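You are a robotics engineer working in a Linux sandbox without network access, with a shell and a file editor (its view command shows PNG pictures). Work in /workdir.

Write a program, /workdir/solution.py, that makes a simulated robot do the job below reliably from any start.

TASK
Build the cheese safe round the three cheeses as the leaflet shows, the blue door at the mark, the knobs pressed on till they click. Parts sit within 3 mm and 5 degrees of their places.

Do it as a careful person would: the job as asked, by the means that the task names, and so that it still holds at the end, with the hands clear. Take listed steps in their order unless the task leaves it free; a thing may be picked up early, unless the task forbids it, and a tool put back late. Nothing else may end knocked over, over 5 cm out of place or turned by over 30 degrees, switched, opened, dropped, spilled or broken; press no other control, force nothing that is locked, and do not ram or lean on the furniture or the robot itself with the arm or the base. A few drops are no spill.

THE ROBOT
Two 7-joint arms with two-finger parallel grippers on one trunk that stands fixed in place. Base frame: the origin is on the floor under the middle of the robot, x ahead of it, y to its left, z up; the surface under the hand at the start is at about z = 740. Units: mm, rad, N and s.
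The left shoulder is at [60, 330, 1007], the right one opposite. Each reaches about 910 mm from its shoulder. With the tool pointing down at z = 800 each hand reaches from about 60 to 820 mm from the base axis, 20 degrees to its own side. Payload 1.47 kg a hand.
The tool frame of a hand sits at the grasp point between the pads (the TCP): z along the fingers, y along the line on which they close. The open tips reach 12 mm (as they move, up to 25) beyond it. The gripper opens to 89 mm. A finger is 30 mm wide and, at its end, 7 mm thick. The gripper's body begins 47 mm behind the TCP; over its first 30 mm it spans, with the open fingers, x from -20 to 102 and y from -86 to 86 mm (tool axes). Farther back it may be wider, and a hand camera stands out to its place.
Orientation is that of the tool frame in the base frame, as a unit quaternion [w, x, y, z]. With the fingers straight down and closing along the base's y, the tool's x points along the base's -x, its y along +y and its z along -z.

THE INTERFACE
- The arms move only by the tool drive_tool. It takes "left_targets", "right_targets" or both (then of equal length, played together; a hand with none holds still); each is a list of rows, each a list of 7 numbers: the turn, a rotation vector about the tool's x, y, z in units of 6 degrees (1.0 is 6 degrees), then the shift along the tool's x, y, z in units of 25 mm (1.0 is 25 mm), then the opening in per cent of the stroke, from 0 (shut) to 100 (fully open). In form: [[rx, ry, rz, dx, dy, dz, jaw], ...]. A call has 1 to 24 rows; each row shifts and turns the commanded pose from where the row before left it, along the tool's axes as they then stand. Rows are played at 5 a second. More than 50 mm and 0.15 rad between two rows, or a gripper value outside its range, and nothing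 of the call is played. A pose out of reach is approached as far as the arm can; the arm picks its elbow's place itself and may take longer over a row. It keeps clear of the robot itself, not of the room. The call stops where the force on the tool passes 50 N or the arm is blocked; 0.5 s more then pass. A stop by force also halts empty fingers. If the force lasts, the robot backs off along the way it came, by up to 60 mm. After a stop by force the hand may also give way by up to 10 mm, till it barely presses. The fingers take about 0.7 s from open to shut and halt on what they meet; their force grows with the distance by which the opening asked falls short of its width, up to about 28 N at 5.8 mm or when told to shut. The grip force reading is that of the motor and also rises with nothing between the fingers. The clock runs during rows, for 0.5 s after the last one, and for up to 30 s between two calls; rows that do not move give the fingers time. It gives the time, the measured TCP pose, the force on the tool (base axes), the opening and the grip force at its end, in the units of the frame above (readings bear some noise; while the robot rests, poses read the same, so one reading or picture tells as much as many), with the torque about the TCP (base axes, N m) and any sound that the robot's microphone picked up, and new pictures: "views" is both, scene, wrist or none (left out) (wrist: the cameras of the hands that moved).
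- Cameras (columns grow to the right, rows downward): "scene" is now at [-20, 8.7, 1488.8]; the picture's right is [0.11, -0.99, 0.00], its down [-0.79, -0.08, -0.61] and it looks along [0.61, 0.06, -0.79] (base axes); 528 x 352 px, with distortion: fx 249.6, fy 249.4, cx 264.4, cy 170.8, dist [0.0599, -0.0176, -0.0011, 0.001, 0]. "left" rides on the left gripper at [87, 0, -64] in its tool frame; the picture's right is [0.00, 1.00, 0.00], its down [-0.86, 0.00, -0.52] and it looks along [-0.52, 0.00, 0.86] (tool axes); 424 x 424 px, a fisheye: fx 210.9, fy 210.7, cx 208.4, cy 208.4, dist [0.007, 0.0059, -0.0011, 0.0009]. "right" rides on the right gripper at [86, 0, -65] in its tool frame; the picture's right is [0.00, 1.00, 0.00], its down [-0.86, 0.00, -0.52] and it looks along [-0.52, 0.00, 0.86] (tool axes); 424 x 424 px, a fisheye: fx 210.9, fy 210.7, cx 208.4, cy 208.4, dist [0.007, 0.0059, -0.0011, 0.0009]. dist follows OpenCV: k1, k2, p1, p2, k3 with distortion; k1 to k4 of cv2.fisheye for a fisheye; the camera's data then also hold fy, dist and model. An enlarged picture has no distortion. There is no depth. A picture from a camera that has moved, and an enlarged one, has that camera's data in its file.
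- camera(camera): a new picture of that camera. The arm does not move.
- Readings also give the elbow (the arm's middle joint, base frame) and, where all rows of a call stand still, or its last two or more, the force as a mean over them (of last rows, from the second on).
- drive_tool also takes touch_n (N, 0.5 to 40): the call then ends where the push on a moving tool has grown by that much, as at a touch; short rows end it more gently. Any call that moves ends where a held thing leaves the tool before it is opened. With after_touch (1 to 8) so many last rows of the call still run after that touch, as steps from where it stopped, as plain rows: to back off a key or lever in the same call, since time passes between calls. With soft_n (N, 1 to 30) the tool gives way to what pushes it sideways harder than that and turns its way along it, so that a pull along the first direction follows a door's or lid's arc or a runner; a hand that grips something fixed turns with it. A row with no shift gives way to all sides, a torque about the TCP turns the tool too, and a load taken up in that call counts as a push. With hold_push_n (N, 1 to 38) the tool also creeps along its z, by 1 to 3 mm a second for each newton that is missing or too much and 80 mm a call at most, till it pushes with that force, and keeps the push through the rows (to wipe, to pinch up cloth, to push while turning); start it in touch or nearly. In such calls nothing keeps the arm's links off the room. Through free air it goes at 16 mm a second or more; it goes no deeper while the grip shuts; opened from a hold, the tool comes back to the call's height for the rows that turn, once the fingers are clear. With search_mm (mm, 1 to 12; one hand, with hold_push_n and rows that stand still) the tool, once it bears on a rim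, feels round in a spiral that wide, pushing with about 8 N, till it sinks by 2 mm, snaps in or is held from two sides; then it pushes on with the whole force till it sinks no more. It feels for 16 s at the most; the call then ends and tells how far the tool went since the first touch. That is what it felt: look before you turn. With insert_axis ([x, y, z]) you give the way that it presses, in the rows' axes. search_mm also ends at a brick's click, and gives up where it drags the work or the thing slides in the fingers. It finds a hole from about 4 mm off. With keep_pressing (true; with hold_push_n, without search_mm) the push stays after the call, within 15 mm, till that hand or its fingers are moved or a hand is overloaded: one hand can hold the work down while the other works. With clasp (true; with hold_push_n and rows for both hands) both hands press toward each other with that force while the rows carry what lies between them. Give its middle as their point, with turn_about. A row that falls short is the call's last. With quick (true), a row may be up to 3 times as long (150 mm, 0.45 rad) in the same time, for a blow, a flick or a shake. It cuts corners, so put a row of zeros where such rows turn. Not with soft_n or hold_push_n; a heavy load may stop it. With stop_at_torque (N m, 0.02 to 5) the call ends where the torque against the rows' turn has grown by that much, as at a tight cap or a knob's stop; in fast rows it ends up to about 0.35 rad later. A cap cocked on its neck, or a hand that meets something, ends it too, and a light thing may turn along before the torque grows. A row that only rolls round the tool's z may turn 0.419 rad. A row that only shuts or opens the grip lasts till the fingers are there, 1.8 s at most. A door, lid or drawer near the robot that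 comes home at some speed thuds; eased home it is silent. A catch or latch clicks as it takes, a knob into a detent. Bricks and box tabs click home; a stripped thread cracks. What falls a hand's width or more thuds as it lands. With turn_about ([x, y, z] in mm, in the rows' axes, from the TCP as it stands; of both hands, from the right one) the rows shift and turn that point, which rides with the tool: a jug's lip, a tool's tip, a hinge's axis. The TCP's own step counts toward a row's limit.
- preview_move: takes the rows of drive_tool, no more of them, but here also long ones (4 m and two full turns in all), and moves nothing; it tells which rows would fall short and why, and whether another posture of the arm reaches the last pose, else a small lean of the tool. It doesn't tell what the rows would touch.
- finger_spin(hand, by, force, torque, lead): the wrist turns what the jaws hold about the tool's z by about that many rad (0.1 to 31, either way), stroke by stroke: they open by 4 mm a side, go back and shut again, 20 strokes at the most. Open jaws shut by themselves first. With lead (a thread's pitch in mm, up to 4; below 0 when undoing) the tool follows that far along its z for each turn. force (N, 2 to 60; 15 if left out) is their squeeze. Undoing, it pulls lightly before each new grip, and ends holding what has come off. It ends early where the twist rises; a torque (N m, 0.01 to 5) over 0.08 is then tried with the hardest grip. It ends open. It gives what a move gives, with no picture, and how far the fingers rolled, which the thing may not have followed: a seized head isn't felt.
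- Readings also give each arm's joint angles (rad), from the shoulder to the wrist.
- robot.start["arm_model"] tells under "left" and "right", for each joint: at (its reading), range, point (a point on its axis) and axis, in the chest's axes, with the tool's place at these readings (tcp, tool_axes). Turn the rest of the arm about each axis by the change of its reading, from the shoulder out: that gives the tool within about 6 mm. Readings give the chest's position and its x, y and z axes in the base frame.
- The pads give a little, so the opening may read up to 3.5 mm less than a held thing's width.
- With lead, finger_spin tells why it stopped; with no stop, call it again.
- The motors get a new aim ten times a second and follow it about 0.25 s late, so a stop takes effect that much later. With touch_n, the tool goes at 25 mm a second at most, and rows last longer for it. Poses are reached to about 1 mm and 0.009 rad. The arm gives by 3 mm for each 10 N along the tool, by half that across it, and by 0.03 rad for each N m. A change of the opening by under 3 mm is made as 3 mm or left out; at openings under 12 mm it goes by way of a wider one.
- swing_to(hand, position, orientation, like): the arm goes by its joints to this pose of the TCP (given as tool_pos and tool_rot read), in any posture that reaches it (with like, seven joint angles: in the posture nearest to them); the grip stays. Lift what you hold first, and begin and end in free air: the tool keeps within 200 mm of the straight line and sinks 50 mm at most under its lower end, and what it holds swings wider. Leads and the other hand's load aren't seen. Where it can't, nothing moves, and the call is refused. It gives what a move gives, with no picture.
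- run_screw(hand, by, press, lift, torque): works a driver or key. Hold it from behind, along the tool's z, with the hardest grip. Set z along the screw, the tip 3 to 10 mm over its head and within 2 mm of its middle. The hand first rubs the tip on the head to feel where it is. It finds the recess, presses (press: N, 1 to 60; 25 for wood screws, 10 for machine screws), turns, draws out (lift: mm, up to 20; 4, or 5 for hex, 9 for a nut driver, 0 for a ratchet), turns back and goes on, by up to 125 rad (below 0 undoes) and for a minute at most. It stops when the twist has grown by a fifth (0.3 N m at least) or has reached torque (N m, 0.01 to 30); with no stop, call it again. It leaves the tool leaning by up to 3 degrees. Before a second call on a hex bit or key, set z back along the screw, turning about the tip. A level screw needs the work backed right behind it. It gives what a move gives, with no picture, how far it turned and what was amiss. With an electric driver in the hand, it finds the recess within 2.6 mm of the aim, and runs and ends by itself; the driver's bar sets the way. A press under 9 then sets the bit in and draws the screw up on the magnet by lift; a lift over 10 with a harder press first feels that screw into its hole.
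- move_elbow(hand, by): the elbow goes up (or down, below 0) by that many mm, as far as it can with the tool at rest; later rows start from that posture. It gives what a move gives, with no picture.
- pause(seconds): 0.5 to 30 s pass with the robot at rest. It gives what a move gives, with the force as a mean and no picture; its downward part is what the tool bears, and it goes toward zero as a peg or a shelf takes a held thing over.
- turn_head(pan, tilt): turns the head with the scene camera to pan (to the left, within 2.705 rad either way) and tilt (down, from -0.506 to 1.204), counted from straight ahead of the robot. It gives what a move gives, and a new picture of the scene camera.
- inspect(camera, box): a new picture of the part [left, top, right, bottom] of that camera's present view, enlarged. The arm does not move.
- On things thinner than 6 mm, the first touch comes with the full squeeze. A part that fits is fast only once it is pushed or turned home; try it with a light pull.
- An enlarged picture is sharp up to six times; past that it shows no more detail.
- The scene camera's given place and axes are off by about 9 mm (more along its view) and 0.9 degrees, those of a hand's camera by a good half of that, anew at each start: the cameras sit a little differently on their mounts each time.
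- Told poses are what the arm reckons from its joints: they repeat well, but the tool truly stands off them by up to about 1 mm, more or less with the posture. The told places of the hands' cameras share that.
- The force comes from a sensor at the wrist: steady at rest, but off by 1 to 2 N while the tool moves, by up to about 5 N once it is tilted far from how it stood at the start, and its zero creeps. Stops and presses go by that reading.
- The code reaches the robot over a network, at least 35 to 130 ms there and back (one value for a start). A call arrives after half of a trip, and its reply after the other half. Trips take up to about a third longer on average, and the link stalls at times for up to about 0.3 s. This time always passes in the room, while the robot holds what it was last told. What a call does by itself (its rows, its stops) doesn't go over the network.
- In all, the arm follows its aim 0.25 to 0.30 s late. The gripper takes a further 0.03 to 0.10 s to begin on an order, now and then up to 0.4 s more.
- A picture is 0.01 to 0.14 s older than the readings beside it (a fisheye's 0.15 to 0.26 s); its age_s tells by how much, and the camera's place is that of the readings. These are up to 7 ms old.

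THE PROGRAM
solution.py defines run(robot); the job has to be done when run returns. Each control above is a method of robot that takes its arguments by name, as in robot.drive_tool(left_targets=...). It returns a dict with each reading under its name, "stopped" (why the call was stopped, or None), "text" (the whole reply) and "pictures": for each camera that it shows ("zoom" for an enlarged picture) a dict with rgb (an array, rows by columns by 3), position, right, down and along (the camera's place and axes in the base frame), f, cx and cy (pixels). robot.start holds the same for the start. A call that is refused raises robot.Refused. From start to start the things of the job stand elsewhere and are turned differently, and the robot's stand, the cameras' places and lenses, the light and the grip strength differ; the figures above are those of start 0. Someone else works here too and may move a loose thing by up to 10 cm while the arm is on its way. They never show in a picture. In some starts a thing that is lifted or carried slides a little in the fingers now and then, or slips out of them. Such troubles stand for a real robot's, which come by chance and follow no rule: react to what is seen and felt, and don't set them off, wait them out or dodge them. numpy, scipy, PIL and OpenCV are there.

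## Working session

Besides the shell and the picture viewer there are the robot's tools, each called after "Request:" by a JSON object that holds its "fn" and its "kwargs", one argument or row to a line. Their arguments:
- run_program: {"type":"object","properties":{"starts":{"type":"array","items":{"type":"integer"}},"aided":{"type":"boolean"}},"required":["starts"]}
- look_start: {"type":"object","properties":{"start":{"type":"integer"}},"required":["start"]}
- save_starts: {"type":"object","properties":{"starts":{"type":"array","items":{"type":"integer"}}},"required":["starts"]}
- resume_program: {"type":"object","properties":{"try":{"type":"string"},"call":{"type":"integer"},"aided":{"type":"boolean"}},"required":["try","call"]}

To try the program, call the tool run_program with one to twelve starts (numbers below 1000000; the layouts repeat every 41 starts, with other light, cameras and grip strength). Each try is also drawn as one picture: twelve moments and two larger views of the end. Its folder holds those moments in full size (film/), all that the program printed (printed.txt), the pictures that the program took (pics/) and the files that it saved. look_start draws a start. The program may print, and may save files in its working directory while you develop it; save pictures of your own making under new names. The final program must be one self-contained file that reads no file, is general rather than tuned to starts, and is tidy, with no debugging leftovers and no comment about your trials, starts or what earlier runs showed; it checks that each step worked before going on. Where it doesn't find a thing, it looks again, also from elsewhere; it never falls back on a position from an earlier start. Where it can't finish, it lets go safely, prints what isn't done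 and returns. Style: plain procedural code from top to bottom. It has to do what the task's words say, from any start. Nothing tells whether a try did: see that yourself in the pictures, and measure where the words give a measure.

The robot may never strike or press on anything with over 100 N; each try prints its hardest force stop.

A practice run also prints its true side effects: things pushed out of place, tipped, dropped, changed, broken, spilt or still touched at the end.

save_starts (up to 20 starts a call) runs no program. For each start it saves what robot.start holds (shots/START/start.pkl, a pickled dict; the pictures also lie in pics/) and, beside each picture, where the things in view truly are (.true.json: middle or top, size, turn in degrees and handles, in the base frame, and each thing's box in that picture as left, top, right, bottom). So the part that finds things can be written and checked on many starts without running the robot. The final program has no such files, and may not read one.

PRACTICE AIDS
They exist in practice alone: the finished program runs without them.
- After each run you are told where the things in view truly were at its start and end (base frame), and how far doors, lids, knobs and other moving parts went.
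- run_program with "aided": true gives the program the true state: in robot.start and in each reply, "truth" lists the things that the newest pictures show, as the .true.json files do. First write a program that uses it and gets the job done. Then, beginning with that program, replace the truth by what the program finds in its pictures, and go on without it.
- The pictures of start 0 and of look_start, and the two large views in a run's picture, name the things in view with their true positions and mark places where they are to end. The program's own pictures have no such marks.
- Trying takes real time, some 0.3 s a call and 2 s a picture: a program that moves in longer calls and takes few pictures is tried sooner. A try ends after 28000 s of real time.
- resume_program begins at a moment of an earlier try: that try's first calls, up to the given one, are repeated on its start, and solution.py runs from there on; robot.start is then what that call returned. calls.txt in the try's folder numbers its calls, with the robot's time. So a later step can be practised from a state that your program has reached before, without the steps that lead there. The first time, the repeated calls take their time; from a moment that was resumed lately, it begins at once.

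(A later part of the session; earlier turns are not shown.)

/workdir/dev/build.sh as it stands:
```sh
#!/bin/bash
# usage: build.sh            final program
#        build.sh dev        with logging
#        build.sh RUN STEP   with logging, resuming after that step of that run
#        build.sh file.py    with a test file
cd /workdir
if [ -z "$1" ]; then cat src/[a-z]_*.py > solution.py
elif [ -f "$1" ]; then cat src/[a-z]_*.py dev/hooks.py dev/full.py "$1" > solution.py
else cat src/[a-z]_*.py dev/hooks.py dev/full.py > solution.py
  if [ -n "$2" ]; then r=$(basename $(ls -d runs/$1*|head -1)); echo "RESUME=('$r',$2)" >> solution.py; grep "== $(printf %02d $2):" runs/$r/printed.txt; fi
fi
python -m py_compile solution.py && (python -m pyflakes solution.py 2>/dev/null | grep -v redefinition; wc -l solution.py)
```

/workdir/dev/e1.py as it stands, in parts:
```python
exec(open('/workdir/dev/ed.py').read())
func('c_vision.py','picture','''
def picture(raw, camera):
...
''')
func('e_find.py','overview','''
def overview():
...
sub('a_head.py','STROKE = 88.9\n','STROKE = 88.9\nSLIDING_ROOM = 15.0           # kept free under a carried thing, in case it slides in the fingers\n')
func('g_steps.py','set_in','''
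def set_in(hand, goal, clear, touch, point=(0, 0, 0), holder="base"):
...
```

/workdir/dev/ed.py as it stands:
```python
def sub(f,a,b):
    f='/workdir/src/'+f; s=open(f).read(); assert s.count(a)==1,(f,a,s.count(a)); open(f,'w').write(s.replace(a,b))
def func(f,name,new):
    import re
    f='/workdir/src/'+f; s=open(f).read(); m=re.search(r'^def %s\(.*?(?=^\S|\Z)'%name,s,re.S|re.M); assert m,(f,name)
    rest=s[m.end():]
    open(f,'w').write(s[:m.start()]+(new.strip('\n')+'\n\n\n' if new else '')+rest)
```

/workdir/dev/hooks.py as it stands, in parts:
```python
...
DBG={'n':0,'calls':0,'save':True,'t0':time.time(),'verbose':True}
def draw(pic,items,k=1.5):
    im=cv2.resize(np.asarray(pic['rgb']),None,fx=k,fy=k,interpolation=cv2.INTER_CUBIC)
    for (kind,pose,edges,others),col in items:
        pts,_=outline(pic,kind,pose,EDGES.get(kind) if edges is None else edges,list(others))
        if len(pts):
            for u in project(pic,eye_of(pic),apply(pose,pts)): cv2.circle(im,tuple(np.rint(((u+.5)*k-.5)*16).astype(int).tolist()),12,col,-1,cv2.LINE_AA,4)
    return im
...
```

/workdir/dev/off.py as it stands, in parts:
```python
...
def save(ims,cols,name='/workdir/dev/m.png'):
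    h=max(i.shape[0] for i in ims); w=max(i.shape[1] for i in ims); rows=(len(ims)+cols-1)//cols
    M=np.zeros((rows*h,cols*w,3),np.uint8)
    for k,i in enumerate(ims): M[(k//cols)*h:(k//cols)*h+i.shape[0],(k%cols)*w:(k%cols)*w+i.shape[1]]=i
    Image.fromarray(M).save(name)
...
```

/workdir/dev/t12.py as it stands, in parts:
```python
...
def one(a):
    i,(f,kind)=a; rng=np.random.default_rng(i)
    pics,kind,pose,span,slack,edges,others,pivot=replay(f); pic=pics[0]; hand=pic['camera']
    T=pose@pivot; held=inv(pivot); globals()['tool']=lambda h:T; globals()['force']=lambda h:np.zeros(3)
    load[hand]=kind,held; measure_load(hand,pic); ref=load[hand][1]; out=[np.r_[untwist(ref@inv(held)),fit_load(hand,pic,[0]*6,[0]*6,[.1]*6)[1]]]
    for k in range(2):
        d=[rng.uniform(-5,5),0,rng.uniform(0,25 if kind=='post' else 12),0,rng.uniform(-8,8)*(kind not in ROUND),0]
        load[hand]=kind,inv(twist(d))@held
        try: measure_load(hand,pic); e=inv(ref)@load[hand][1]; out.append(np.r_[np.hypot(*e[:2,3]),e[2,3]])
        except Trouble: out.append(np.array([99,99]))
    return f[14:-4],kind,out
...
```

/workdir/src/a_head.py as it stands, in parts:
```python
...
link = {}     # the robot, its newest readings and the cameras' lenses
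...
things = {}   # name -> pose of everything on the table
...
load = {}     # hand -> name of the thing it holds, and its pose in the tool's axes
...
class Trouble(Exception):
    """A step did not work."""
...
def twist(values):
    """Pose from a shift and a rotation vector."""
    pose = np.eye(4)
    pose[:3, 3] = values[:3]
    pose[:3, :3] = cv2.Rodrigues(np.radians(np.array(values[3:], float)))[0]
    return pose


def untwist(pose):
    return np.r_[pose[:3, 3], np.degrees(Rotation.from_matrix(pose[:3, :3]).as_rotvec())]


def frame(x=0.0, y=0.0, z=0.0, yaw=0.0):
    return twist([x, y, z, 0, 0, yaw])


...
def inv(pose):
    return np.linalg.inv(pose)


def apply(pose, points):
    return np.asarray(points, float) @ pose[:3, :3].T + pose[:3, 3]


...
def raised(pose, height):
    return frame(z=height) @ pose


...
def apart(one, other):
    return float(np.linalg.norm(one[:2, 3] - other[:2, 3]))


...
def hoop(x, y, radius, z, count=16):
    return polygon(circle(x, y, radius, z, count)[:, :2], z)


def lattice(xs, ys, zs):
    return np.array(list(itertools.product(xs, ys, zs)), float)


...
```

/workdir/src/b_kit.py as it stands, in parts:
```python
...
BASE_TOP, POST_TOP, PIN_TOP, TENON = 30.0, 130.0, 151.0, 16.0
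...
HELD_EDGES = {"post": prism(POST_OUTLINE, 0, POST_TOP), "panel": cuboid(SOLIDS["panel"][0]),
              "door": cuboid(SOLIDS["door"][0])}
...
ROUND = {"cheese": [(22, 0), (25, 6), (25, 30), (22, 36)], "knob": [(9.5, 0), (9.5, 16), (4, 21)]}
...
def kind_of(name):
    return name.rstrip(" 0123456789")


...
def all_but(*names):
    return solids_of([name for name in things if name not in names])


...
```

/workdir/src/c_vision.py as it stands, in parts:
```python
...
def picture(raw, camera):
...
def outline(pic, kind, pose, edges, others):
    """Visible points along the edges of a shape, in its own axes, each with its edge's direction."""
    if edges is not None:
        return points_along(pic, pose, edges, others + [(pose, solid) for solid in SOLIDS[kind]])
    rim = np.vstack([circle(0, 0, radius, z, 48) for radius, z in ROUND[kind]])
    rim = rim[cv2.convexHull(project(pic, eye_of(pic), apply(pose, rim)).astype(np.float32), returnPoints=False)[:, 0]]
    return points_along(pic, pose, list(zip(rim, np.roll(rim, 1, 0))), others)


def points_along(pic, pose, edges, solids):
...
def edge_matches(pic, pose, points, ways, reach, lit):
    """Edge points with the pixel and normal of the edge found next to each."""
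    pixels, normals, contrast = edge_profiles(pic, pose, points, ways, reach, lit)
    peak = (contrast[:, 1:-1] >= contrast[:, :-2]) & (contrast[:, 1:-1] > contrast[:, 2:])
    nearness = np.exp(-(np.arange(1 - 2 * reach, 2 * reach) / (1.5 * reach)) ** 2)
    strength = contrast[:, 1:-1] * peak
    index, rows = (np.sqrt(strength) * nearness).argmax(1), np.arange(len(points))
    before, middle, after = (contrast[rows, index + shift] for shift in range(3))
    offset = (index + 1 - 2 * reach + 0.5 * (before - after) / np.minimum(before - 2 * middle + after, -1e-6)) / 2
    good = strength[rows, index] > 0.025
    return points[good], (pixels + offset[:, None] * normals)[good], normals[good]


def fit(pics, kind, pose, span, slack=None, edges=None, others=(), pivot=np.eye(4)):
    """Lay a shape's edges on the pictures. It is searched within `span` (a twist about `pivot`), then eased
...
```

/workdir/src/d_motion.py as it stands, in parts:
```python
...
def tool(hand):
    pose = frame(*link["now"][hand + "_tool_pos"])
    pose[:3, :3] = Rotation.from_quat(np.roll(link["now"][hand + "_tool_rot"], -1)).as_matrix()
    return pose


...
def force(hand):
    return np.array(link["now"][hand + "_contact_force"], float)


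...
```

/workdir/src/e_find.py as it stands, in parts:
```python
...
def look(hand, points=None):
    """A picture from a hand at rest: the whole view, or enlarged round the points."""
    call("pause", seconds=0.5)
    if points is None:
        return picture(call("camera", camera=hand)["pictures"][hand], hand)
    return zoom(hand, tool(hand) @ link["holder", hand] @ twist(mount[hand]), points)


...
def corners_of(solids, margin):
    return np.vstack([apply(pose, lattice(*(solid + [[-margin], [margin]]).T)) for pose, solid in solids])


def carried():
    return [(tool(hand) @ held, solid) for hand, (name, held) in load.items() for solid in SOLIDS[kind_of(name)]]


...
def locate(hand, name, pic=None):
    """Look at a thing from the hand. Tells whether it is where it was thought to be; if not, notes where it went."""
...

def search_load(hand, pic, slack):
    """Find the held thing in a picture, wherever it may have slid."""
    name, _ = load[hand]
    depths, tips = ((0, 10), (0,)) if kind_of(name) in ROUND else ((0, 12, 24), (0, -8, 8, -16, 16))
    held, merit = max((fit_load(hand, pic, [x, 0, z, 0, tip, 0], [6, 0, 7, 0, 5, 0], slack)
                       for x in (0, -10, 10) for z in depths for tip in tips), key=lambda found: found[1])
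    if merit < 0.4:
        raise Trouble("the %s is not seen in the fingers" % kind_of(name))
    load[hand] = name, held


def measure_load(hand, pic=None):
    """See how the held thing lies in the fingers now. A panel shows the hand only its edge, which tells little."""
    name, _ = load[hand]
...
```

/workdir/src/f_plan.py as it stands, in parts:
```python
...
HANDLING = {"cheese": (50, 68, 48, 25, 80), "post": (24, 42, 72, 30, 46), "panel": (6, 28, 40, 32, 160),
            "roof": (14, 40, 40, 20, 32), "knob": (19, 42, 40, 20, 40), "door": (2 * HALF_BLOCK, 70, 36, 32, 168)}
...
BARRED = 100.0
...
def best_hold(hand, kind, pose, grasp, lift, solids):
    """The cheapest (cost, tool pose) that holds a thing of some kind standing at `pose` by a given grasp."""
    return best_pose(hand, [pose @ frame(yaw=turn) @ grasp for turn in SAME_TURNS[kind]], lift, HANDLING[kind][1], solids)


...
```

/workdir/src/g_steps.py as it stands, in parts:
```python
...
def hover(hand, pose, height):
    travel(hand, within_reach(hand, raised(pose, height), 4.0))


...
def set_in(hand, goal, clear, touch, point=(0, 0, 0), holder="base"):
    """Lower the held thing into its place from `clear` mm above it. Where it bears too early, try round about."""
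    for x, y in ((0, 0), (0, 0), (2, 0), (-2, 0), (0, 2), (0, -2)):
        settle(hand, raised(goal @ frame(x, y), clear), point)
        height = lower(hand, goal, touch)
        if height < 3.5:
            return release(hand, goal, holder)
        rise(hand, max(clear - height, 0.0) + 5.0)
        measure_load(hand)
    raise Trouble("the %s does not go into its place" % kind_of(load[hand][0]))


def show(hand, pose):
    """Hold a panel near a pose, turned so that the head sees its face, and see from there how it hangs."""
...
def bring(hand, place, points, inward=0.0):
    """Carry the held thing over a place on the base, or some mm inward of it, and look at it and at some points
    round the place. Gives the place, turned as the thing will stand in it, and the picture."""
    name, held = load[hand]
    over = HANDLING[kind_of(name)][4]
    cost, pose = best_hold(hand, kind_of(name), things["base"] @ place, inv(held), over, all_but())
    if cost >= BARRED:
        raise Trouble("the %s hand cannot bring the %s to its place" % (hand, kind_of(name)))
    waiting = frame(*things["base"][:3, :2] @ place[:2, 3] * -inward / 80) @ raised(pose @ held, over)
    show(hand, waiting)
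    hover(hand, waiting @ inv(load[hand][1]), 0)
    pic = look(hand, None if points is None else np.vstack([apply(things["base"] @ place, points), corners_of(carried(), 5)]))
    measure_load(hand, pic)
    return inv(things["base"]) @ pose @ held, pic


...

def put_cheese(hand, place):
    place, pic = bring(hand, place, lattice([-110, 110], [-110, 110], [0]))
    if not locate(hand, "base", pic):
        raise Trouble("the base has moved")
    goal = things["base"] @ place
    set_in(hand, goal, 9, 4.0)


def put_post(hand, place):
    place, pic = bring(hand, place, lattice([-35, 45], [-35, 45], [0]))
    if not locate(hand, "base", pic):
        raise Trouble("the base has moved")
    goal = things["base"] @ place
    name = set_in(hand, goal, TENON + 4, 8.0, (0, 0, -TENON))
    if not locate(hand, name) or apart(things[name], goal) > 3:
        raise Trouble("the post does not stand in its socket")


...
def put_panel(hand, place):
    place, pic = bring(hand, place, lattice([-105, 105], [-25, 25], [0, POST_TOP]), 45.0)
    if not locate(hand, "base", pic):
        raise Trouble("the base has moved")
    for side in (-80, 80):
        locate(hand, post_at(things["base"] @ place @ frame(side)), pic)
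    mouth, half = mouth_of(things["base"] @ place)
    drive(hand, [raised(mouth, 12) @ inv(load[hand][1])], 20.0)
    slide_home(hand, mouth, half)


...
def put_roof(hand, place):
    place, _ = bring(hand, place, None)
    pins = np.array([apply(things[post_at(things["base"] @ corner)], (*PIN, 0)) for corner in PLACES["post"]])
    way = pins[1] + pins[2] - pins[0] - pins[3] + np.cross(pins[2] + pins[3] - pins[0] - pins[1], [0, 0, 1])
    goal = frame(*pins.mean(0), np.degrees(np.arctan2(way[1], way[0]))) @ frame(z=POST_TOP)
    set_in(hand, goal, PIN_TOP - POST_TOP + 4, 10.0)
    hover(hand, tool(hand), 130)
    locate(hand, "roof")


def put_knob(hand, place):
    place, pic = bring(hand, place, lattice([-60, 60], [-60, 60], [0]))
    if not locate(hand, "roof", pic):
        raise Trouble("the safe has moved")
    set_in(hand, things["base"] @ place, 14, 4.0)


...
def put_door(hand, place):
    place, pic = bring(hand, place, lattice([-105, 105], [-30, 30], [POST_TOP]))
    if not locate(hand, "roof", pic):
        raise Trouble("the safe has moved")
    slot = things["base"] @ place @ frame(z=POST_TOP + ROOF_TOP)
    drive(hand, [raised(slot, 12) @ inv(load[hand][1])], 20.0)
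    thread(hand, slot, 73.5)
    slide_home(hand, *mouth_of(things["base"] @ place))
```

View /workdir/dev/m.png

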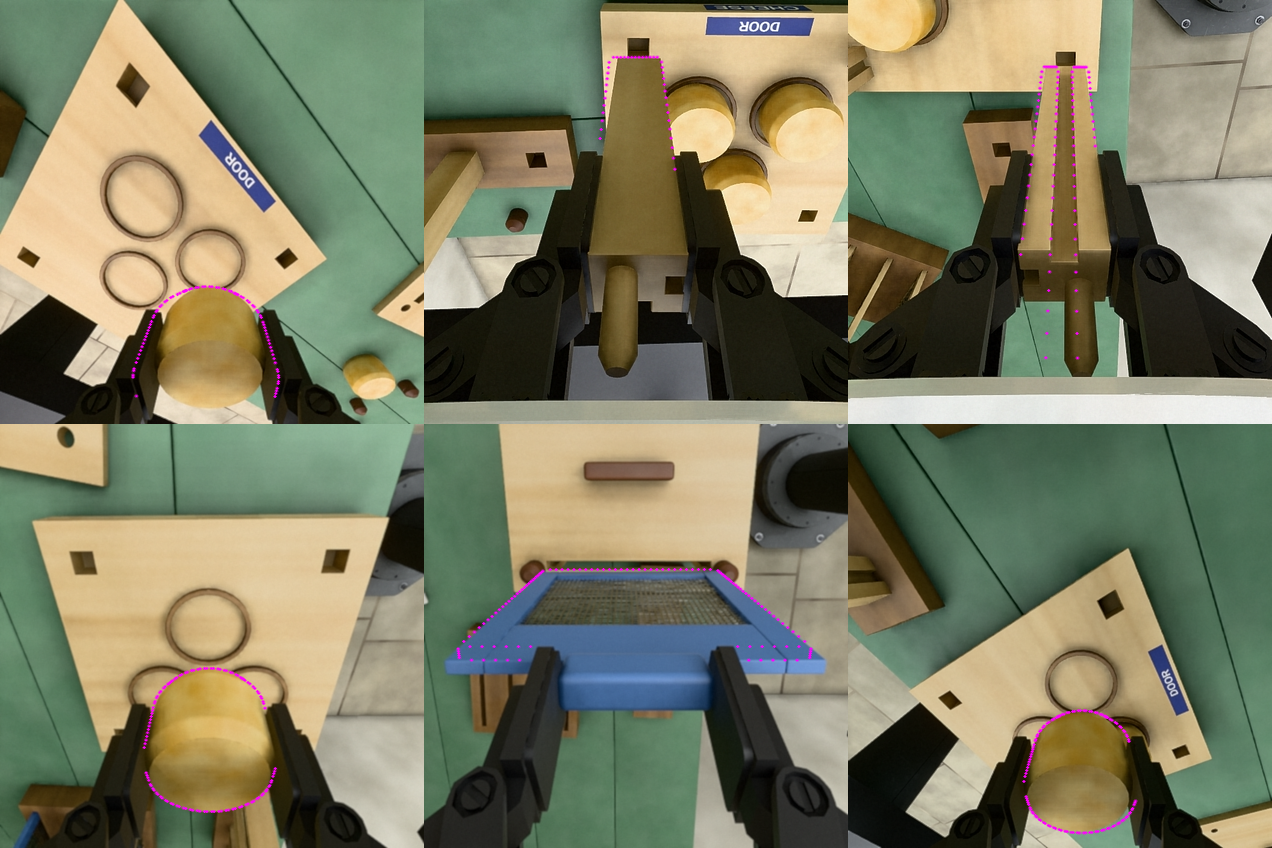

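```bash
cd /workdir && cat > dev/e2.py <<'EOF'
exec(open('/workdir/dev/ed.py').read())
func('e_find.py','fit_load','''
def fit_load(hand, pic, held, span, slack):
    """Lay the held thing on a picture, first across the jaws and then between them. Gives its pose in the
    tool's axes and its merit: the share of its edges that was found, less a little for having slid."""
    name, before = load[hand]
    kind, pose = kind_of(name), tool(hand) @ held
    free = np.array([1, 1, 1, 1, kind not in ROUND, 1])
    for wide, near in ((0 * free, slack * np.array([0, 1, 0, 1, 0, 1])), (span * free, slack * free)):
        pose, share = fit([pic], kind, pose, wide, near, HELD_EDGES.get(kind), all_but(), inv(held))
    slide = untwist(inv(tool(hand)) @ pose @ inv(before))
    return inv(tool(hand)) @ pose, share - 0.003 * (np.linalg.norm(slide[:3]) + abs(slide[4]))
''')
func('e_find.py','search_load','''
def search_load(hand, pic, slack):
    """Find the held thing in a picture, wherever in the jaws it may have slid."""
    name, held = load[hand]
    depths, tips = ((0, 10), (0,)) if kind_of(name) in ROUND else ((0, 12, 24), (0, -8, 8, -16, 16))
    starts = [twist([x, 0, z, 0, tip, 0]) @ held for x in (0, -10, 10) for z in depths for tip in tips]
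    for count in (6, 2, 1):
        found = sorted((fit_load(hand, pic, start, [6, 0, 7, 0, 5, 0], slack) for start in starts), key=lambda one: -one[1])
        starts = [pose for pose, _ in found[:count]]
    if found[0][1] < 0.45:
        raise Trouble("the %s is not seen in the fingers" % kind_of(name))
    load[hand] = name, starts[0]
''')
func('e_find.py','measure_load','''
def measure_load(hand):
    """See how the held thing lies in the fingers now. A panel shows the hand only its edge, which tells little."""
    name, held = load[hand]
    pic = look(hand, corners_of(carried(), 12))
    if kind_of(name) == "panel":
        load[hand] = name, fit_load(hand, pic, held, [0] * 6, [0.5, 1, 0, 0.5, 0, 0.7])[0]
    else:
        search_load(hand, pic, [2, 1, 2, 0.5, 2, 0.7])
    link["hanging"] = force(hand)[2]
''')
sub('c_vision.py','''    return points_along(pic, pose, list(zip(rim, np.roll(rim, 1, 0))), others)''','''    return points_along(pic, pose, list(zip(rim, np.roll(rim, 1, 0))) + hoop(0, 0, *ROUND[kind][-1], 32), others)''')
sub('g_steps.py','''    pic = look(hand, None if points is None else np.vstack([apply(things["base"] @ place, points), corners_of(carried(), 5)]))
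    measure_load(hand, pic)
''','''    measure_load(hand)
    pic = look(hand, apply(things["base"] @ place, points))
''')
sub('g_steps.py','''    place, _ = bring(hand, place, None)''','''    place, _ = bring(hand, place, lattice([-105, 105], [-105, 105], [0]))''')
s=open('/workdir/dev/t12.py').read().replace('measure_load(hand,pic)','measure_load(hand)').replace("T=pose@pivot;","globals()['look']=lambda *a:pic; T=pose@pivot;").replace("fit_load(hand,pic,[0]*6,[0]*6,[.1]*6)","fit_load(hand,pic,ref,[0]*6,[.1]*6)").replace("range(2)","range(3)")
open('/workdir/dev/t12.py','w').write(s)
EOF
python dev/e2.py; time OMP_NUM_THREADS=1 python dev/t12.py
```

```text
cheese 14 unmoved mean [-0.65 -0.36  0.08 -0.09  0.    0.03  0.81] max [1.26 1.07 0.67 0.48 0.   0.2  0.92] | slid xy,z med [0.02 0.01] bad 1 of 42
knob 19 unmoved mean [-1.15 -0.29  0.59  0.    0.    0.01  0.92] max [1.96 1.08 1.39 1.33 0.   0.09 0.99] | slid xy,z med [0.01 0.  ] bad 0 of 57
post 10 unmoved mean [-0.57  0.46  0.81 -0.03  0.17 -0.1   0.94] max [1.97 1.17 4.06 0.57 0.57 0.5  0.99] | slid xy,z med [0.01 0.01] bad 0 of 30
    028_start7/fit050 [ 1.8 -0.1  4.1 -0.1  0.  -0.2  0.9] [ 0. -0.] [ 0.1 -0. ] [0. 0.]
roof 1 unmoved mean [ 0.64 -0.27 -0.4   0.08  0.24 -0.17  0.97] max [0.64 0.27 0.4  0.08 0.24 0.17 0.97] | slid xy,z med [0.01 0.  ] bad 0 of 3
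door 1 unmoved mean [ 1.57 -0.6  -0.36 -0.19 -1.37 -0.26  0.93] max [1.57 0.6  0.36 0.19 1.37 0.26 0.93] | slid xy,z med [0.01 0.  ] bad 0 of 3
real	1m20.451s
user	2m29.965s
sys	0m0.120s
```

```bash
cd /workdir && cat > dev/e3.py <<'EOF'
exec(open('/workdir/dev/ed.py').read())
func('g_steps.py','bring','''
def bring(hand, place, inward=0.0):
    """Carry the held thing over a place on the base, or some mm inward of it, and see how it hangs.
    Gives the place, turned as the thing will stand in it."""
    name, held = load[hand]
    over = HANDLING[kind_of(name)][4]
    cost, pose = best_hold(hand, kind_of(name), things["base"] @ place, inv(held), over, all_but())
    if cost >= BARRED:
        raise Trouble("the %s hand cannot bring the %s to its place" % (hand, kind_of(name)))
    waiting = frame(*things["base"][:3, :2] @ place[:2, 3] * -inward / 80) @ raised(pose @ held, over)
    show(hand, waiting)
    hover(hand, waiting @ inv(load[hand][1]), 0)
    measure_load(hand)
    return inv(things["base"]) @ pose @ held


def sight(hand, name, place, points):
    """Measure the base or the roof in a picture of some points round a place. Gives the picture."""
    pic = look(hand, apply(things["base"] @ place, points))
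    if not locate(hand, name, pic):
        raise Trouble("the %s has moved" % name)
    return pic
''')
func('g_steps.py','put_cheese','''
def put_cheese(hand, place):
    place = bring(hand, place)
    sight(hand, "base", place, lattice([-110, 110], [-110, 110], [0]))
    set_in(hand, things["base"] @ place, 9, 4.0)
''')
func('g_steps.py','put_post','''
def put_post(hand, place):
    place = bring(hand, place)
    sight(hand, "base", place, lattice([-40, 90], [-40, 90], [0]))
    goal = things["base"] @ place
    name = set_in(hand, goal, TENON + 4, 8.0, (0, 0, -TENON))
    if not locate(hand, name) or apart(things[name], goal) > 3:
        raise Trouble("the post does not stand in its socket")
''')
sub('g_steps.py','''    place, pic = bring(hand, place, lattice([-105, 105], [-25, 25], [0, POST_TOP]), 45.0)
    if not locate(hand, "base", pic):
        raise Trouble("the base has moved")
''','''    place = bring(hand, place, 45.0)
    pic = sight(hand, "base", place, lattice([-105, 105], [-25, 25], [0, POST_TOP]))
''')
sub('g_steps.py','''    place, _ = bring(hand, place, lattice([-105, 105], [-105, 105], [0]))''','''    bring(hand, place)''')
func('g_steps.py','put_knob','''
def put_knob(hand, place):
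    place = bring(hand, place)
    sight(hand, "roof", place, lattice([-60, 60], [-60, 60], [0]))
    set_in(hand, things["base"] @ place, 14, 4.0)
''')
sub('g_steps.py','''    place, pic = bring(hand, place, lattice([-105, 105], [-30, 30], [POST_TOP]))
    if not locate(hand, "roof", pic):
        raise Trouble("the safe has moved")
''','''    place = bring(hand, place)
    sight(hand, "roof", place, lattice([-105, 105], [-30, 30], [POST_TOP]))
''')
EOF
python dev/e3.py
cat >> dev/hooks.py <<'EOF'
MID={'cheese':18,'post':67.5,'panel':64,'door':83,'knob':10.5,'roof':17}
def tru(pose,kind):
    T=[t for t in link['now'].get('truth',[]) if t['name'].split('_')[0].split(' ')[0]==kind or kind in t['name'] and 'rack' not in t['name']]
    if not T: return ''
    m=(pose@frame(z=MID[kind]))[:3,3]; t=min(T,key=lambda t:np.linalg.norm(np.array(t['centre'])-m))
    return f"truth-belief {np.array(t['centre'])-m}"
_fl=fit_load
def fit_load(*a):
    global fit
    f,fit=fit,_fit
    try: r=_fl(*a)
    finally: fit=f
    DBG['merit']=r[1]; return r
def _note(what,hand,before,pic):
    name,held=load[hand]; DBG['n']+=1
    print(f"  [{DBG['calls']}] {what}#{DBG['n']} {name} slid {untwist(held@inv(before))} merit {DBG['merit']:.2f} {tru(tool(hand)@held,kind_of(name))}")
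    k=kind_of(name); Image.fromarray(draw(pic,[((k,tool(hand)@held,HELD_EDGES.get(k),all_but()),(255,0,255))])).save(f"fit{DBG['n']:03d}.jpg",quality=88)
    pickle.dump(({k:v for k,v in pic.items() if k not in('soft','colours')},hand,name,before,tool(hand),dict(things),dict(mount)),open(f"held{DBG['n']:03d}.pkl",'wb'))
_sl=search_load
def search_load(hand,pic,slack):
    b=load[hand][1]
    try: _sl(hand,pic,slack)
    finally: _note('head' if pic['camera']=='scene' else 'hand',hand,b,pic)
_lk=look
def look(*a):
    DBG['pic']=_lk(*a); return DBG['pic']
_ml=measure_load
def measure_load(hand):
    n,b=load[hand]; _ml(hand)
    if kind_of(n)=='panel': _note('edge',hand,b,DBG['pic'])
EOF
dev/build.sh dev; python - <<'EOF'
import json
print([ (t['name']) for t in json.load(open('/workdir/shots/0/pics/000_scene.true.json'))['things']])
EOF
```

```text
1703 solution.py
['cheese safe base', 'small round cheese', 'small round cheese', 'small round cheese', 'grooved post', 'grooved post', 'grooved post', 'grooved post', 'gauze panel', 'gauze panel', 'gauze panel', 'sliding door panel', 'cheese safe roof', 'post knob', 'post knob', 'post knob']
```

Request:
{"fn": "run_program", "kwargs": {
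  "starts": [0,7,9,2,3,5],
  "aided": true
}}

```text
start 0: the program ran to its end; ended at 56 s after 28 calls; force stops 0; side effects: cs cheese is still touched; picture: runs/031_start0/film.png
truly, at the start (base frame, mm): cheese safe base middle [722.0, -12.0, 757.0], turned 105.0 degrees; small round cheese middle [464.0, -150.0, 758.0], turned 167.0 degrees; small round cheese middle [502.0, -291.0, 758.0], turned -84.0 degrees; small round cheese middle [472.0, -370.0, 758.0], turned -168.0 degrees; grooved post middle [523.0, 276.0, 831.0], turned -91.0 degrees; grooved post middle [522.0, 216.0, 831.0], turned -91.0 degrees; grooved post middle [521.0, 156.0, 831.0], turned 89.0 degrees; grooved post middle [520.0, 96.0, 831.0], turned -1.0 degrees; gauze panel middle [688.0, 324.0, 810.0], turned -127.0 degrees; gauze panel middle [722.0, 299.0, 810.0], turned -127.0 degrees; gauze panel middle [755.0, 273.0, 810.0], turned -127.0 degrees; sliding door panel middle [790.0, 247.0, 829.0], turned -127.0 degrees; cheese safe roof middle [755.0, -371.0, 757.0], turned -164.0 degrees; post knob middle [538.0, -17.0, 750.0], turned 158.0 degrees; post knob middle [433.0, 140.0, 750.0], turned 163.0 degrees; post knob middle [539.0, -70.0, 750.0], turned 62.0 degrees
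truly, at the end (base frame, mm): cheese safe base middle [722.0, -12.0, 757.0], turned 105.0 degrees; small round cheese middle [464.0, -150.0, 783.0], turned 167.0 degrees; small round cheese middle [502.0, -291.0, 758.0], turned -84.0 degrees; small round cheese middle [472.0, -370.0, 758.0], turned -168.0 degrees; grooved post middle [523.0, 276.0, 831.0], turned -91.0 degrees; grooved post middle [522.0, 216.0, 831.0], turned -91.0 degrees; grooved post middle [521.0, 156.0, 831.0], turned 89.0 degrees; grooved post middle [520.0, 96.0, 831.0], turned -1.0 degrees; gauze panel middle [688.0, 324.0, 810.0], turned -127.0 degrees; gauze panel middle [722.0, 299.0, 810.0], turned -127.0 degrees; gauze panel middle [755.0, 273.0, 810.0], turned -127.0 degrees; sliding door panel middle [790.0, 247.0, 829.0], turned -127.0 degrees; cheese safe roof middle [755.0, -371.0, 757.0], turned -164.0 degrees; post knob middle [538.0, -17.0, 750.0], turned 158.0 degrees; post knob middle [433.0, 140.0, 750.0], turned 163.0 degrees; post knob middle [539.0, -70.0, 750.0], turned 62.0 degrees
.......................................................................................................................................................................................................................................................................................................................................................................................................................................................................
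.......................................................................................................................................................................................................................................................................................................................................................................................................................................................................................................................................................................................................................................................................................................................................................................................................................................................................................................................................................................................................................................
.......................................................................................................................................................................................................................................................................................................................................................................................................................................................................................................................................................................................................................................................................................................................................................................................................................................................................................................................................................................................................................................
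== end 56.2 real 100 fitted 0 troubles None

start 7: the program ran to its end; ended at 59 s after 28 calls; force stops 0; side effects: cs knob is still touched; picture: runs/031_start7/film.png
truly, at the start (base frame, mm): cheese safe base middle [659.0, 78.0, 757.0], turned -139.0 degrees; small round cheese middle [432.0, -143.0, 758.0], turned 122.0 degrees; small round cheese middle [477.0, -235.0, 758.0], turned -80.0 degrees; small round cheese middle [448.0, -362.0, 758.0], turned -122.0 degrees; grooved post middle [550.0, 503.0, 831.0], turned -88.0 degrees; grooved post middle [552.0, 443.0, 831.0], turned -88.0 degrees; grooved post middle [553.0, 383.0, 831.0], turned 92.0 degrees; grooved post middle [555.0, 323.0, 831.0], turned 2.0 degrees; gauze panel middle [669.0, 356.0, 810.0], turned -97.0 degrees; gauze panel middle [711.0, 350.0, 810.0], turned -97.0 degrees; gauze panel middle [752.0, 345.0, 810.0], turned -97.0 degrees; sliding door panel middle [796.0, 339.0, 829.0], turned -97.0 degrees; cheese safe roof middle [666.0, -281.0, 757.0], turned 29.0 degrees; post knob middle [482.0, 95.0, 750.0], turned -178.0 degrees; post knob middle [463.0, 131.0, 750.0], turned 7.0 degrees; post knob middle [464.0, 50.0, 750.0], turned -134.0 degrees
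truly, at the end (base frame, mm): cheese safe base middle [659.0, 78.0, 757.0], turned -139.0 degrees; small round cheese middle [432.0, -143.0, 758.0], turned 122.0 degrees; small round cheese middle [477.0, -235.0, 758.0], turned -80.0 degrees; small round cheese middle [448.0, -362.0, 758.0], turned -122.0 degrees; grooved post middle [550.0, 503.0, 831.0], turned -88.0 degrees; grooved post middle [552.0, 443.0, 831.0], turned -88.0 degrees; grooved post middle [553.0, 383.0, 831.0], turned 92.0 degrees; grooved post middle [555.0, 323.0, 831.0], turned 2.0 degrees; gauze panel middle [669.0, 356.0, 810.0], turned -97.0 degrees; gauze panel middle [711.0, 350.0, 810.0], turned -97.0 degrees; gauze panel middle [752.0, 345.0, 810.0], turned -97.0 degrees; sliding door panel middle [796.0, 339.0, 829.0], turned -97.0 degrees; cheese safe roof middle [666.0, -281.0, 757.0], turned 29.0 degrees; post knob middle [482.0, 95.0, 750.0], turned -178.0 degrees; post knob middle [463.0, 131.0, 750.0], turned 7.0 degrees; post knob middle [464.0, 50.0, 750.0], turned -134.0 degrees
.......................................................................................................................................................................................................................................................................................................................................................................................................................................................................
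.......................................................................................................................................................................................................................................................................................................................................................................................................................................................................................................................................................................................................................................................................................................................................................................................................................................................................................................................................................................................................................................
.......................................................................................................................................................................................................................................................................................................................................................................................................................................................................................................................................................................................................................................................................................................................................................................................................................................................................................................................................................................................................................................
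== end 58.8 real 110 fitted 0 troubles None

start 9: the program ran to its end; ended at 57 s after 28 calls; force stops 0; side effects: cs cheese is still touched; picture: runs/031_start9/film.png
truly, at the start (base frame, mm): cheese safe base middle [733.0, -3.0, 757.0], turned 41.0 degrees; small round cheese middle [462.0, -101.0, 758.0], turned -40.0 degrees; small round cheese middle [541.0, -326.0, 758.0], turned -147.0 degrees; small round cheese middle [654.0, -511.0, 758.0], turned -124.0 degrees; grooved post middle [561.0, 382.0, 831.0], turned -96.0 degrees; grooved post middle [554.0, 323.0, 831.0], turned -96.0 degrees; grooved post middle [547.0, 263.0, 831.0], turned 84.0 degrees; grooved post middle [540.0, 203.0, 831.0], turned -6.0 degrees; gauze panel middle [656.0, 321.0, 810.0], turned -108.0 degrees; gauze panel middle [696.0, 308.0, 810.0], turned -108.0 degrees; gauze panel middle [736.0, 295.0, 810.0], turned -108.0 degrees; sliding door panel middle [778.0, 281.0, 829.0], turned -108.0 degrees; cheese safe roof middle [729.0, -335.0, 757.0], turned -5.0 degrees; post knob middle [493.0, -36.0, 750.0], turned -147.0 degrees; post knob middle [512.0, 132.0, 750.0], turned 36.0 degrees; post knob middle [554.0, 39.0, 750.0], turned 16.0 degrees
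truly, at the end (base frame, mm): cheese safe base middle [733.0, -3.0, 757.0], turned 41.0 degrees; small round cheese middle [461.0, -101.0, 783.0], turned -40.0 degrees; small round cheese middle [541.0, -326.0, 758.0], turned -147.0 degrees; small round cheese middle [654.0, -511.0, 758.0], turned -124.0 degrees; grooved post middle [561.0, 382.0, 831.0], turned -96.0 degrees; grooved post middle [554.0, 323.0, 831.0], turned -96.0 degrees; grooved post middle [547.0, 263.0, 831.0], turned 84.0 degrees; grooved post middle [540.0, 203.0, 831.0], turned -6.0 degrees; gauze panel middle [656.0, 321.0, 810.0], turned -108.0 degrees; gauze panel middle [696.0, 308.0, 810.0], turned -108.0 degrees; gauze panel middle [736.0, 295.0, 810.0], turned -108.0 degrees; sliding door panel middle [778.0, 281.0, 829.0], turned -108.0 degrees; cheese safe roof middle [729.0, -335.0, 757.0], turned -5.0 degrees; post knob middle [493.0, -36.0, 750.0], turned -147.0 degrees; post knob middle [512.0, 132.0, 750.0], turned 36.0 degrees; post knob middle [554.0, 39.0, 750.0], turned 16.0 degrees
........................................................................................................................................................................................................................................................................................................................................................................................................................................................................
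.......................................................................................................................................................................................................................................................................................................................................................................................................................................................................................................................................................................................................................................................................................................................................................................................................................................................................................................................................................................................................................................
.......................................................................................................................................................................................................................................................................................................................................................................................................................................................................................................................................................................................................................................................................................................................................................................................................................................................................................................................................................................................................................................
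== end 56.8 real 89 fitted 0 troubles None

start 2: the program ran to its end; ended at 62 s after 28 calls; force stops 0; side effects: cs knob is still touched; picture: runs/031_start2/film.png
truly, at the start (base frame, mm): cheese safe base middle [628.0, 94.0, 757.0], turned -178.0 degrees; small round cheese middle [408.0, -80.0, 758.0], turned -62.0 degrees; small round cheese middle [470.0, -286.0, 758.0], turned -104.0 degrees; small round cheese middle [420.0, -363.0, 758.0], turned -95.0 degrees; grooved post middle [420.0, 466.0, 831.0], turned -76.0 degrees; grooved post middle [434.0, 408.0, 831.0], turned -76.0 degrees; grooved post middle [449.0, 350.0, 831.0], turned 104.0 degrees; grooved post middle [464.0, 292.0, 831.0], turned 14.0 degrees; gauze panel middle [582.0, 393.0, 810.0], turned -82.0 degrees; gauze panel middle [623.0, 398.0, 810.0], turned -82.0 degrees; gauze panel middle [665.0, 403.0, 810.0], turned -82.0 degrees; sliding door panel middle [709.0, 409.0, 829.0], turned -82.0 degrees; cheese safe roof middle [710.0, -252.0, 757.0], turned 111.0 degrees; post knob middle [412.0, 147.0, 750.0], turned -53.0 degrees; post knob middle [396.0, 82.0, 750.0], turned -168.0 degrees; post knob middle [439.0, 15.0, 750.0], turned 175.0 degrees
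truly, at the end (base frame, mm): cheese safe base middle [628.0, 94.0, 757.0], turned -178.0 degrees; small round cheese middle [408.0, -80.0, 758.0], turned -62.0 degrees; small round cheese middle [470.0, -286.0, 758.0], turned -104.0 degrees; small round cheese middle [420.0, -363.0, 758.0], turned -95.0 degrees; grooved post middle [420.0, 466.0, 831.0], turned -76.0 degrees; grooved post middle [434.0, 408.0, 831.0], turned -76.0 degrees; grooved post middle [449.0, 350.0, 831.0], turned 104.0 degrees; grooved post middle [464.0, 292.0, 831.0], turned 14.0 degrees; gauze panel middle [582.0, 393.0, 810.0], turned -82.0 degrees; gauze panel middle [623.0, 398.0, 810.0], turned -82.0 degrees; gauze panel middle [665.0, 403.0, 810.0], turned -82.0 degrees; sliding door panel middle [709.0, 409.0, 829.0], turned -82.0 degrees; cheese safe roof middle [710.0, -252.0, 757.0], turned 111.0 degrees; post knob middle [412.0, 147.0, 750.0], turned -53.0 degrees; post knob middle [396.0, 82.0, 750.0], turned -168.0 degrees; post knob middle [437.0, 15.0, 772.0], turned 175.0 degrees
.......................................................................................................................................................................................................................................................................................................................................................................................................................................................................
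.......................................................................................................................................................................................................................................................................................................................................................................................................................................................................................................................................................................................................................................................................................................................................................................................................................................................................................................................................................................................................................................
.......................................................................................................................................................................................................................................................................................................................................................................................................................................................................................................................................................................................................................................................................................................................................................................................................................................................................................................................................................................................................................................
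== end 61.5 real 115 fitted 0 troubles None

start 3: the program ran to its end; ended at 64 s after 28 calls; force stops 0; side effects: cs knob is still touched; picture: runs/031_start3/film.png
truly, at the start (base frame, mm): cheese safe base middle [575.0, 0.0, 757.0], turned -98.0 degrees; small round cheese middle [338.0, -63.0, 758.0], turned 132.0 degrees; small round cheese middle [496.0, -181.0, 758.0], turned -66.0 degrees; small round cheese middle [475.0, -303.0, 758.0], turned -97.0 degrees; grooved post middle [376.0, 482.0, 831.0], turned -94.0 degrees; grooved post middle [373.0, 422.0, 831.0], turned -94.0 degrees; grooved post middle [369.0, 362.0, 831.0], turned 86.0 degrees; grooved post middle [365.0, 302.0, 831.0], turned -4.0 degrees; gauze panel middle [501.0, 294.0, 810.0], turned -101.0 degrees; gauze panel middle [543.0, 286.0, 810.0], turned -101.0 degrees; gauze panel middle [584.0, 278.0, 810.0], turned -101.0 degrees; sliding door panel middle [627.0, 269.0, 829.0], turned -101.0 degrees; cheese safe roof middle [671.0, -317.0, 757.0], turned -171.0 degrees; post knob middle [375.0, 197.0, 750.0], turned -95.0 degrees; post knob middle [304.0, 239.0, 750.0], turned 43.0 degrees; post knob middle [394.0, 80.0, 750.0], turned 121.0 degrees
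truly, at the end (base frame, mm): cheese safe base middle [575.0, 0.0, 757.0], turned -98.0 degrees; small round cheese middle [338.0, -63.0, 758.0], turned 132.0 degrees; small round cheese middle [496.0, -181.0, 758.0], turned -66.0 degrees; small round cheese middle [475.0, -303.0, 758.0], turned -97.0 degrees; grooved post middle [376.0, 482.0, 831.0], turned -94.0 degrees; grooved post middle [373.0, 422.0, 831.0], turned -94.0 degrees; grooved post middle [369.0, 362.0, 831.0], turned 86.0 degrees; grooved post middle [365.0, 302.0, 831.0], turned -4.0 degrees; gauze panel middle [501.0, 294.0, 810.0], turned -101.0 degrees; gauze panel middle [543.0, 286.0, 810.0], turned -101.0 degrees; gauze panel middle [584.0, 278.0, 810.0], turned -101.0 degrees; sliding door panel middle [627.0, 269.0, 829.0], turned -101.0 degrees; cheese safe roof middle [671.0, -317.0, 757.0], turned -171.0 degrees; post knob middle [375.0, 197.0, 750.0], turned -95.0 degrees; post knob middle [304.0, 239.0, 750.0], turned 43.0 degrees; post knob middle [394.0, 80.0, 750.0], turned 121.0 degrees
........................................................................................................................................................................................................................................................................................................................................................................................................................................................................
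.......................................................................................................................................................................................................................................................................................................................................................................................................................................................................................................................................................................................................................................................................................................................................................................................................................................................................................................................................................................................................................................
.......................................................................................................................................................................................................................................................................................................................................................................................................................................................................................................................................................................................................................................................................................................................................................................................................................................................................................................................................................................................................................................
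== end 63.6 real 98 fitted 0 troubles None

start 5: the program ran to its end; ended at 63 s after 30 calls; force stops 0; side effects: cs knob is still touched; picture: runs/031_start5/film.png
truly, at the start (base frame, mm): cheese safe base middle [559.0, -30.0, 757.0], turned -178.0 degrees; small round cheese middle [420.0, -273.0, 758.0], turned -138.0 degrees; small round cheese middle [424.0, -412.0, 758.0], turned 21.0 degrees; small round cheese middle [518.0, -554.0, 758.0], turned -160.0 degrees; grooved post middle [411.0, 326.0, 831.0], turned -86.0 degrees; grooved post middle [416.0, 266.0, 831.0], turned -86.0 degrees; grooved post middle [420.0, 206.0, 831.0], turned 94.0 degrees; grooved post middle [425.0, 146.0, 831.0], turned 4.0 degrees; gauze panel middle [515.0, 234.0, 810.0], turned -75.0 degrees; gauze panel middle [556.0, 245.0, 810.0], turned -75.0 degrees; gauze panel middle [596.0, 256.0, 810.0], turned -75.0 degrees; sliding door panel middle [639.0, 268.0, 829.0], turned -75.0 degrees; cheese safe roof middle [623.0, -331.0, 757.0], turned -120.0 degrees; post knob middle [415.0, 63.0, 750.0], turned 110.0 degrees; post knob middle [402.0, -3.0, 750.0], turned 61.0 degrees; post knob middle [363.0, -59.0, 750.0], turned 174.0 degrees
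truly, at the end (base frame, mm): cheese safe base middle [559.0, -30.0, 757.0], turned -178.0 degrees; small round cheese middle [420.0, -273.0, 758.0], turned -138.0 degrees; small round cheese middle [424.0, -412.0, 758.0], turned 21.0 degrees; small round cheese middle [518.0, -554.0, 758.0], turned -160.0 degrees; grooved post middle [411.0, 326.0, 831.0], turned -86.0 degrees; grooved post middle [416.0, 266.0, 831.0], turned -86.0 degrees; grooved post middle [420.0, 206.0, 831.0], turned 94.0 degrees; grooved post middle [425.0, 146.0, 831.0], turned 4.0 degrees; gauze panel middle [515.0, 234.0, 810.0], turned -75.0 degrees; gauze panel middle [556.0, 245.0, 810.0], turned -75.0 degrees; gauze panel middle [596.0, 256.0, 810.0], turned -75.0 degrees; sliding door panel middle [639.0, 268.0, 829.0], turned -75.0 degrees; cheese safe roof middle [623.0, -331.0, 757.0], turned -120.0 degrees; post knob middle [415.0, 62.0, 772.0], turned 109.0 degrees; post knob middle [402.0, -3.0, 750.0], turned 61.0 degrees; post knob middle [363.0, -59.0, 750.0], turned 174.0 degrees
.......................................................................................................................................................................................................................................................................................................................................................................................................................................................................
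.......................................................................................................................................................................................................................................................................................................................................................................................................................................................................................................................................................................................................................................................................................................................................................................................................................................................................................................................................................................................................................................
.......................................................................................................................................................................................................................................................................................................................................................................................................................................................................................................................................................................................................................................................................................................................................................................................................................................................................................................................................................................................................................................
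== end 62.8 real 111 fitted 0 troubles None
```

```bash
cd /workdir && grep -B2 -A3 "Error" runs/031_start0/printed.txt | head -12; sed -i 's/\bshow(hand/present(hand/' src/g_steps.py && grep -n "present(" src/*.py; python - <<'EOF'
import re,glob
src=set(); 
for f in glob.glob('/workdir/src/*.py'): src|=set(re.findall(r'^def (\w+)',open(f).read(),re.M))
dev=set(re.findall(r'^def (\w+)',open('/workdir/dev/hooks.py').read()+open('/workdir/dev/full.py').read(),re.M))
print(src&dev)
EOF
dev/build.sh 031_start7 1
```

```text
    show(hand, raised(goal, 50))
    ~~~~^^^^^^^^^^^^^^^^^^^^^^^^
TypeError: show() takes 0 positional arguments but 2 were given
!! CRASH
base 721.9,-12.1,105.0 | roof 755.7,-372.0,-164.2 | post rack 521.6,185.7,-91.0 | post 1 523.2,275.7,-91.0 | post 2 522.1,215.7,-91.0 | post 3 521.1,155.7,-91.0 | post 4 520.0,95.7,-91.0 | panel rack 738.4,286.0,-127.4 | panel 1 688.4,324.3,-127.4 | panel 2 721.7,298.8,-127.4 | panel 3 755.1,273.2,-127.4 | door 788.4,247.7,-127.4 | leaflet 888.0,42.0,-92.0 | cheese 1 501.0,-291.0,0.0 | cheese 2 471.0,-372.0,0.0 | knob 1 537.0,-18.0,0.0 | knob 2 555.0,-192.0,0.0 | knob 3 432.0,138.0,0.0 | knob 4 537.0,-69.0,0.0
.......................................................................................................................................................................................................................................................................................................................................................................................................................................................................................................................................................................................................................................................................................................................................................................................................................................................................................................................................................................................................................................
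src/g_steps.py:96:def present(hand, pose):
src/g_steps.py:117:    present(hand, waiting)
src/g_steps.py:135:    present(hand, raised(goal, 50))
{'measure_load', 'look', 'search_load', 'overview', 'call', 'fit_load', 'run', 'persist', 'choose_site', 'mouth_of', 'fit', 'choose_grasp', 'follow'}
== 01: call 21 t=34.7 real 77 q [0.2  0.97 1.  ]
1704 solution.py
```

```bash
cd /workdir && dev/build.sh dev
```

```text
1703 solution.py
```

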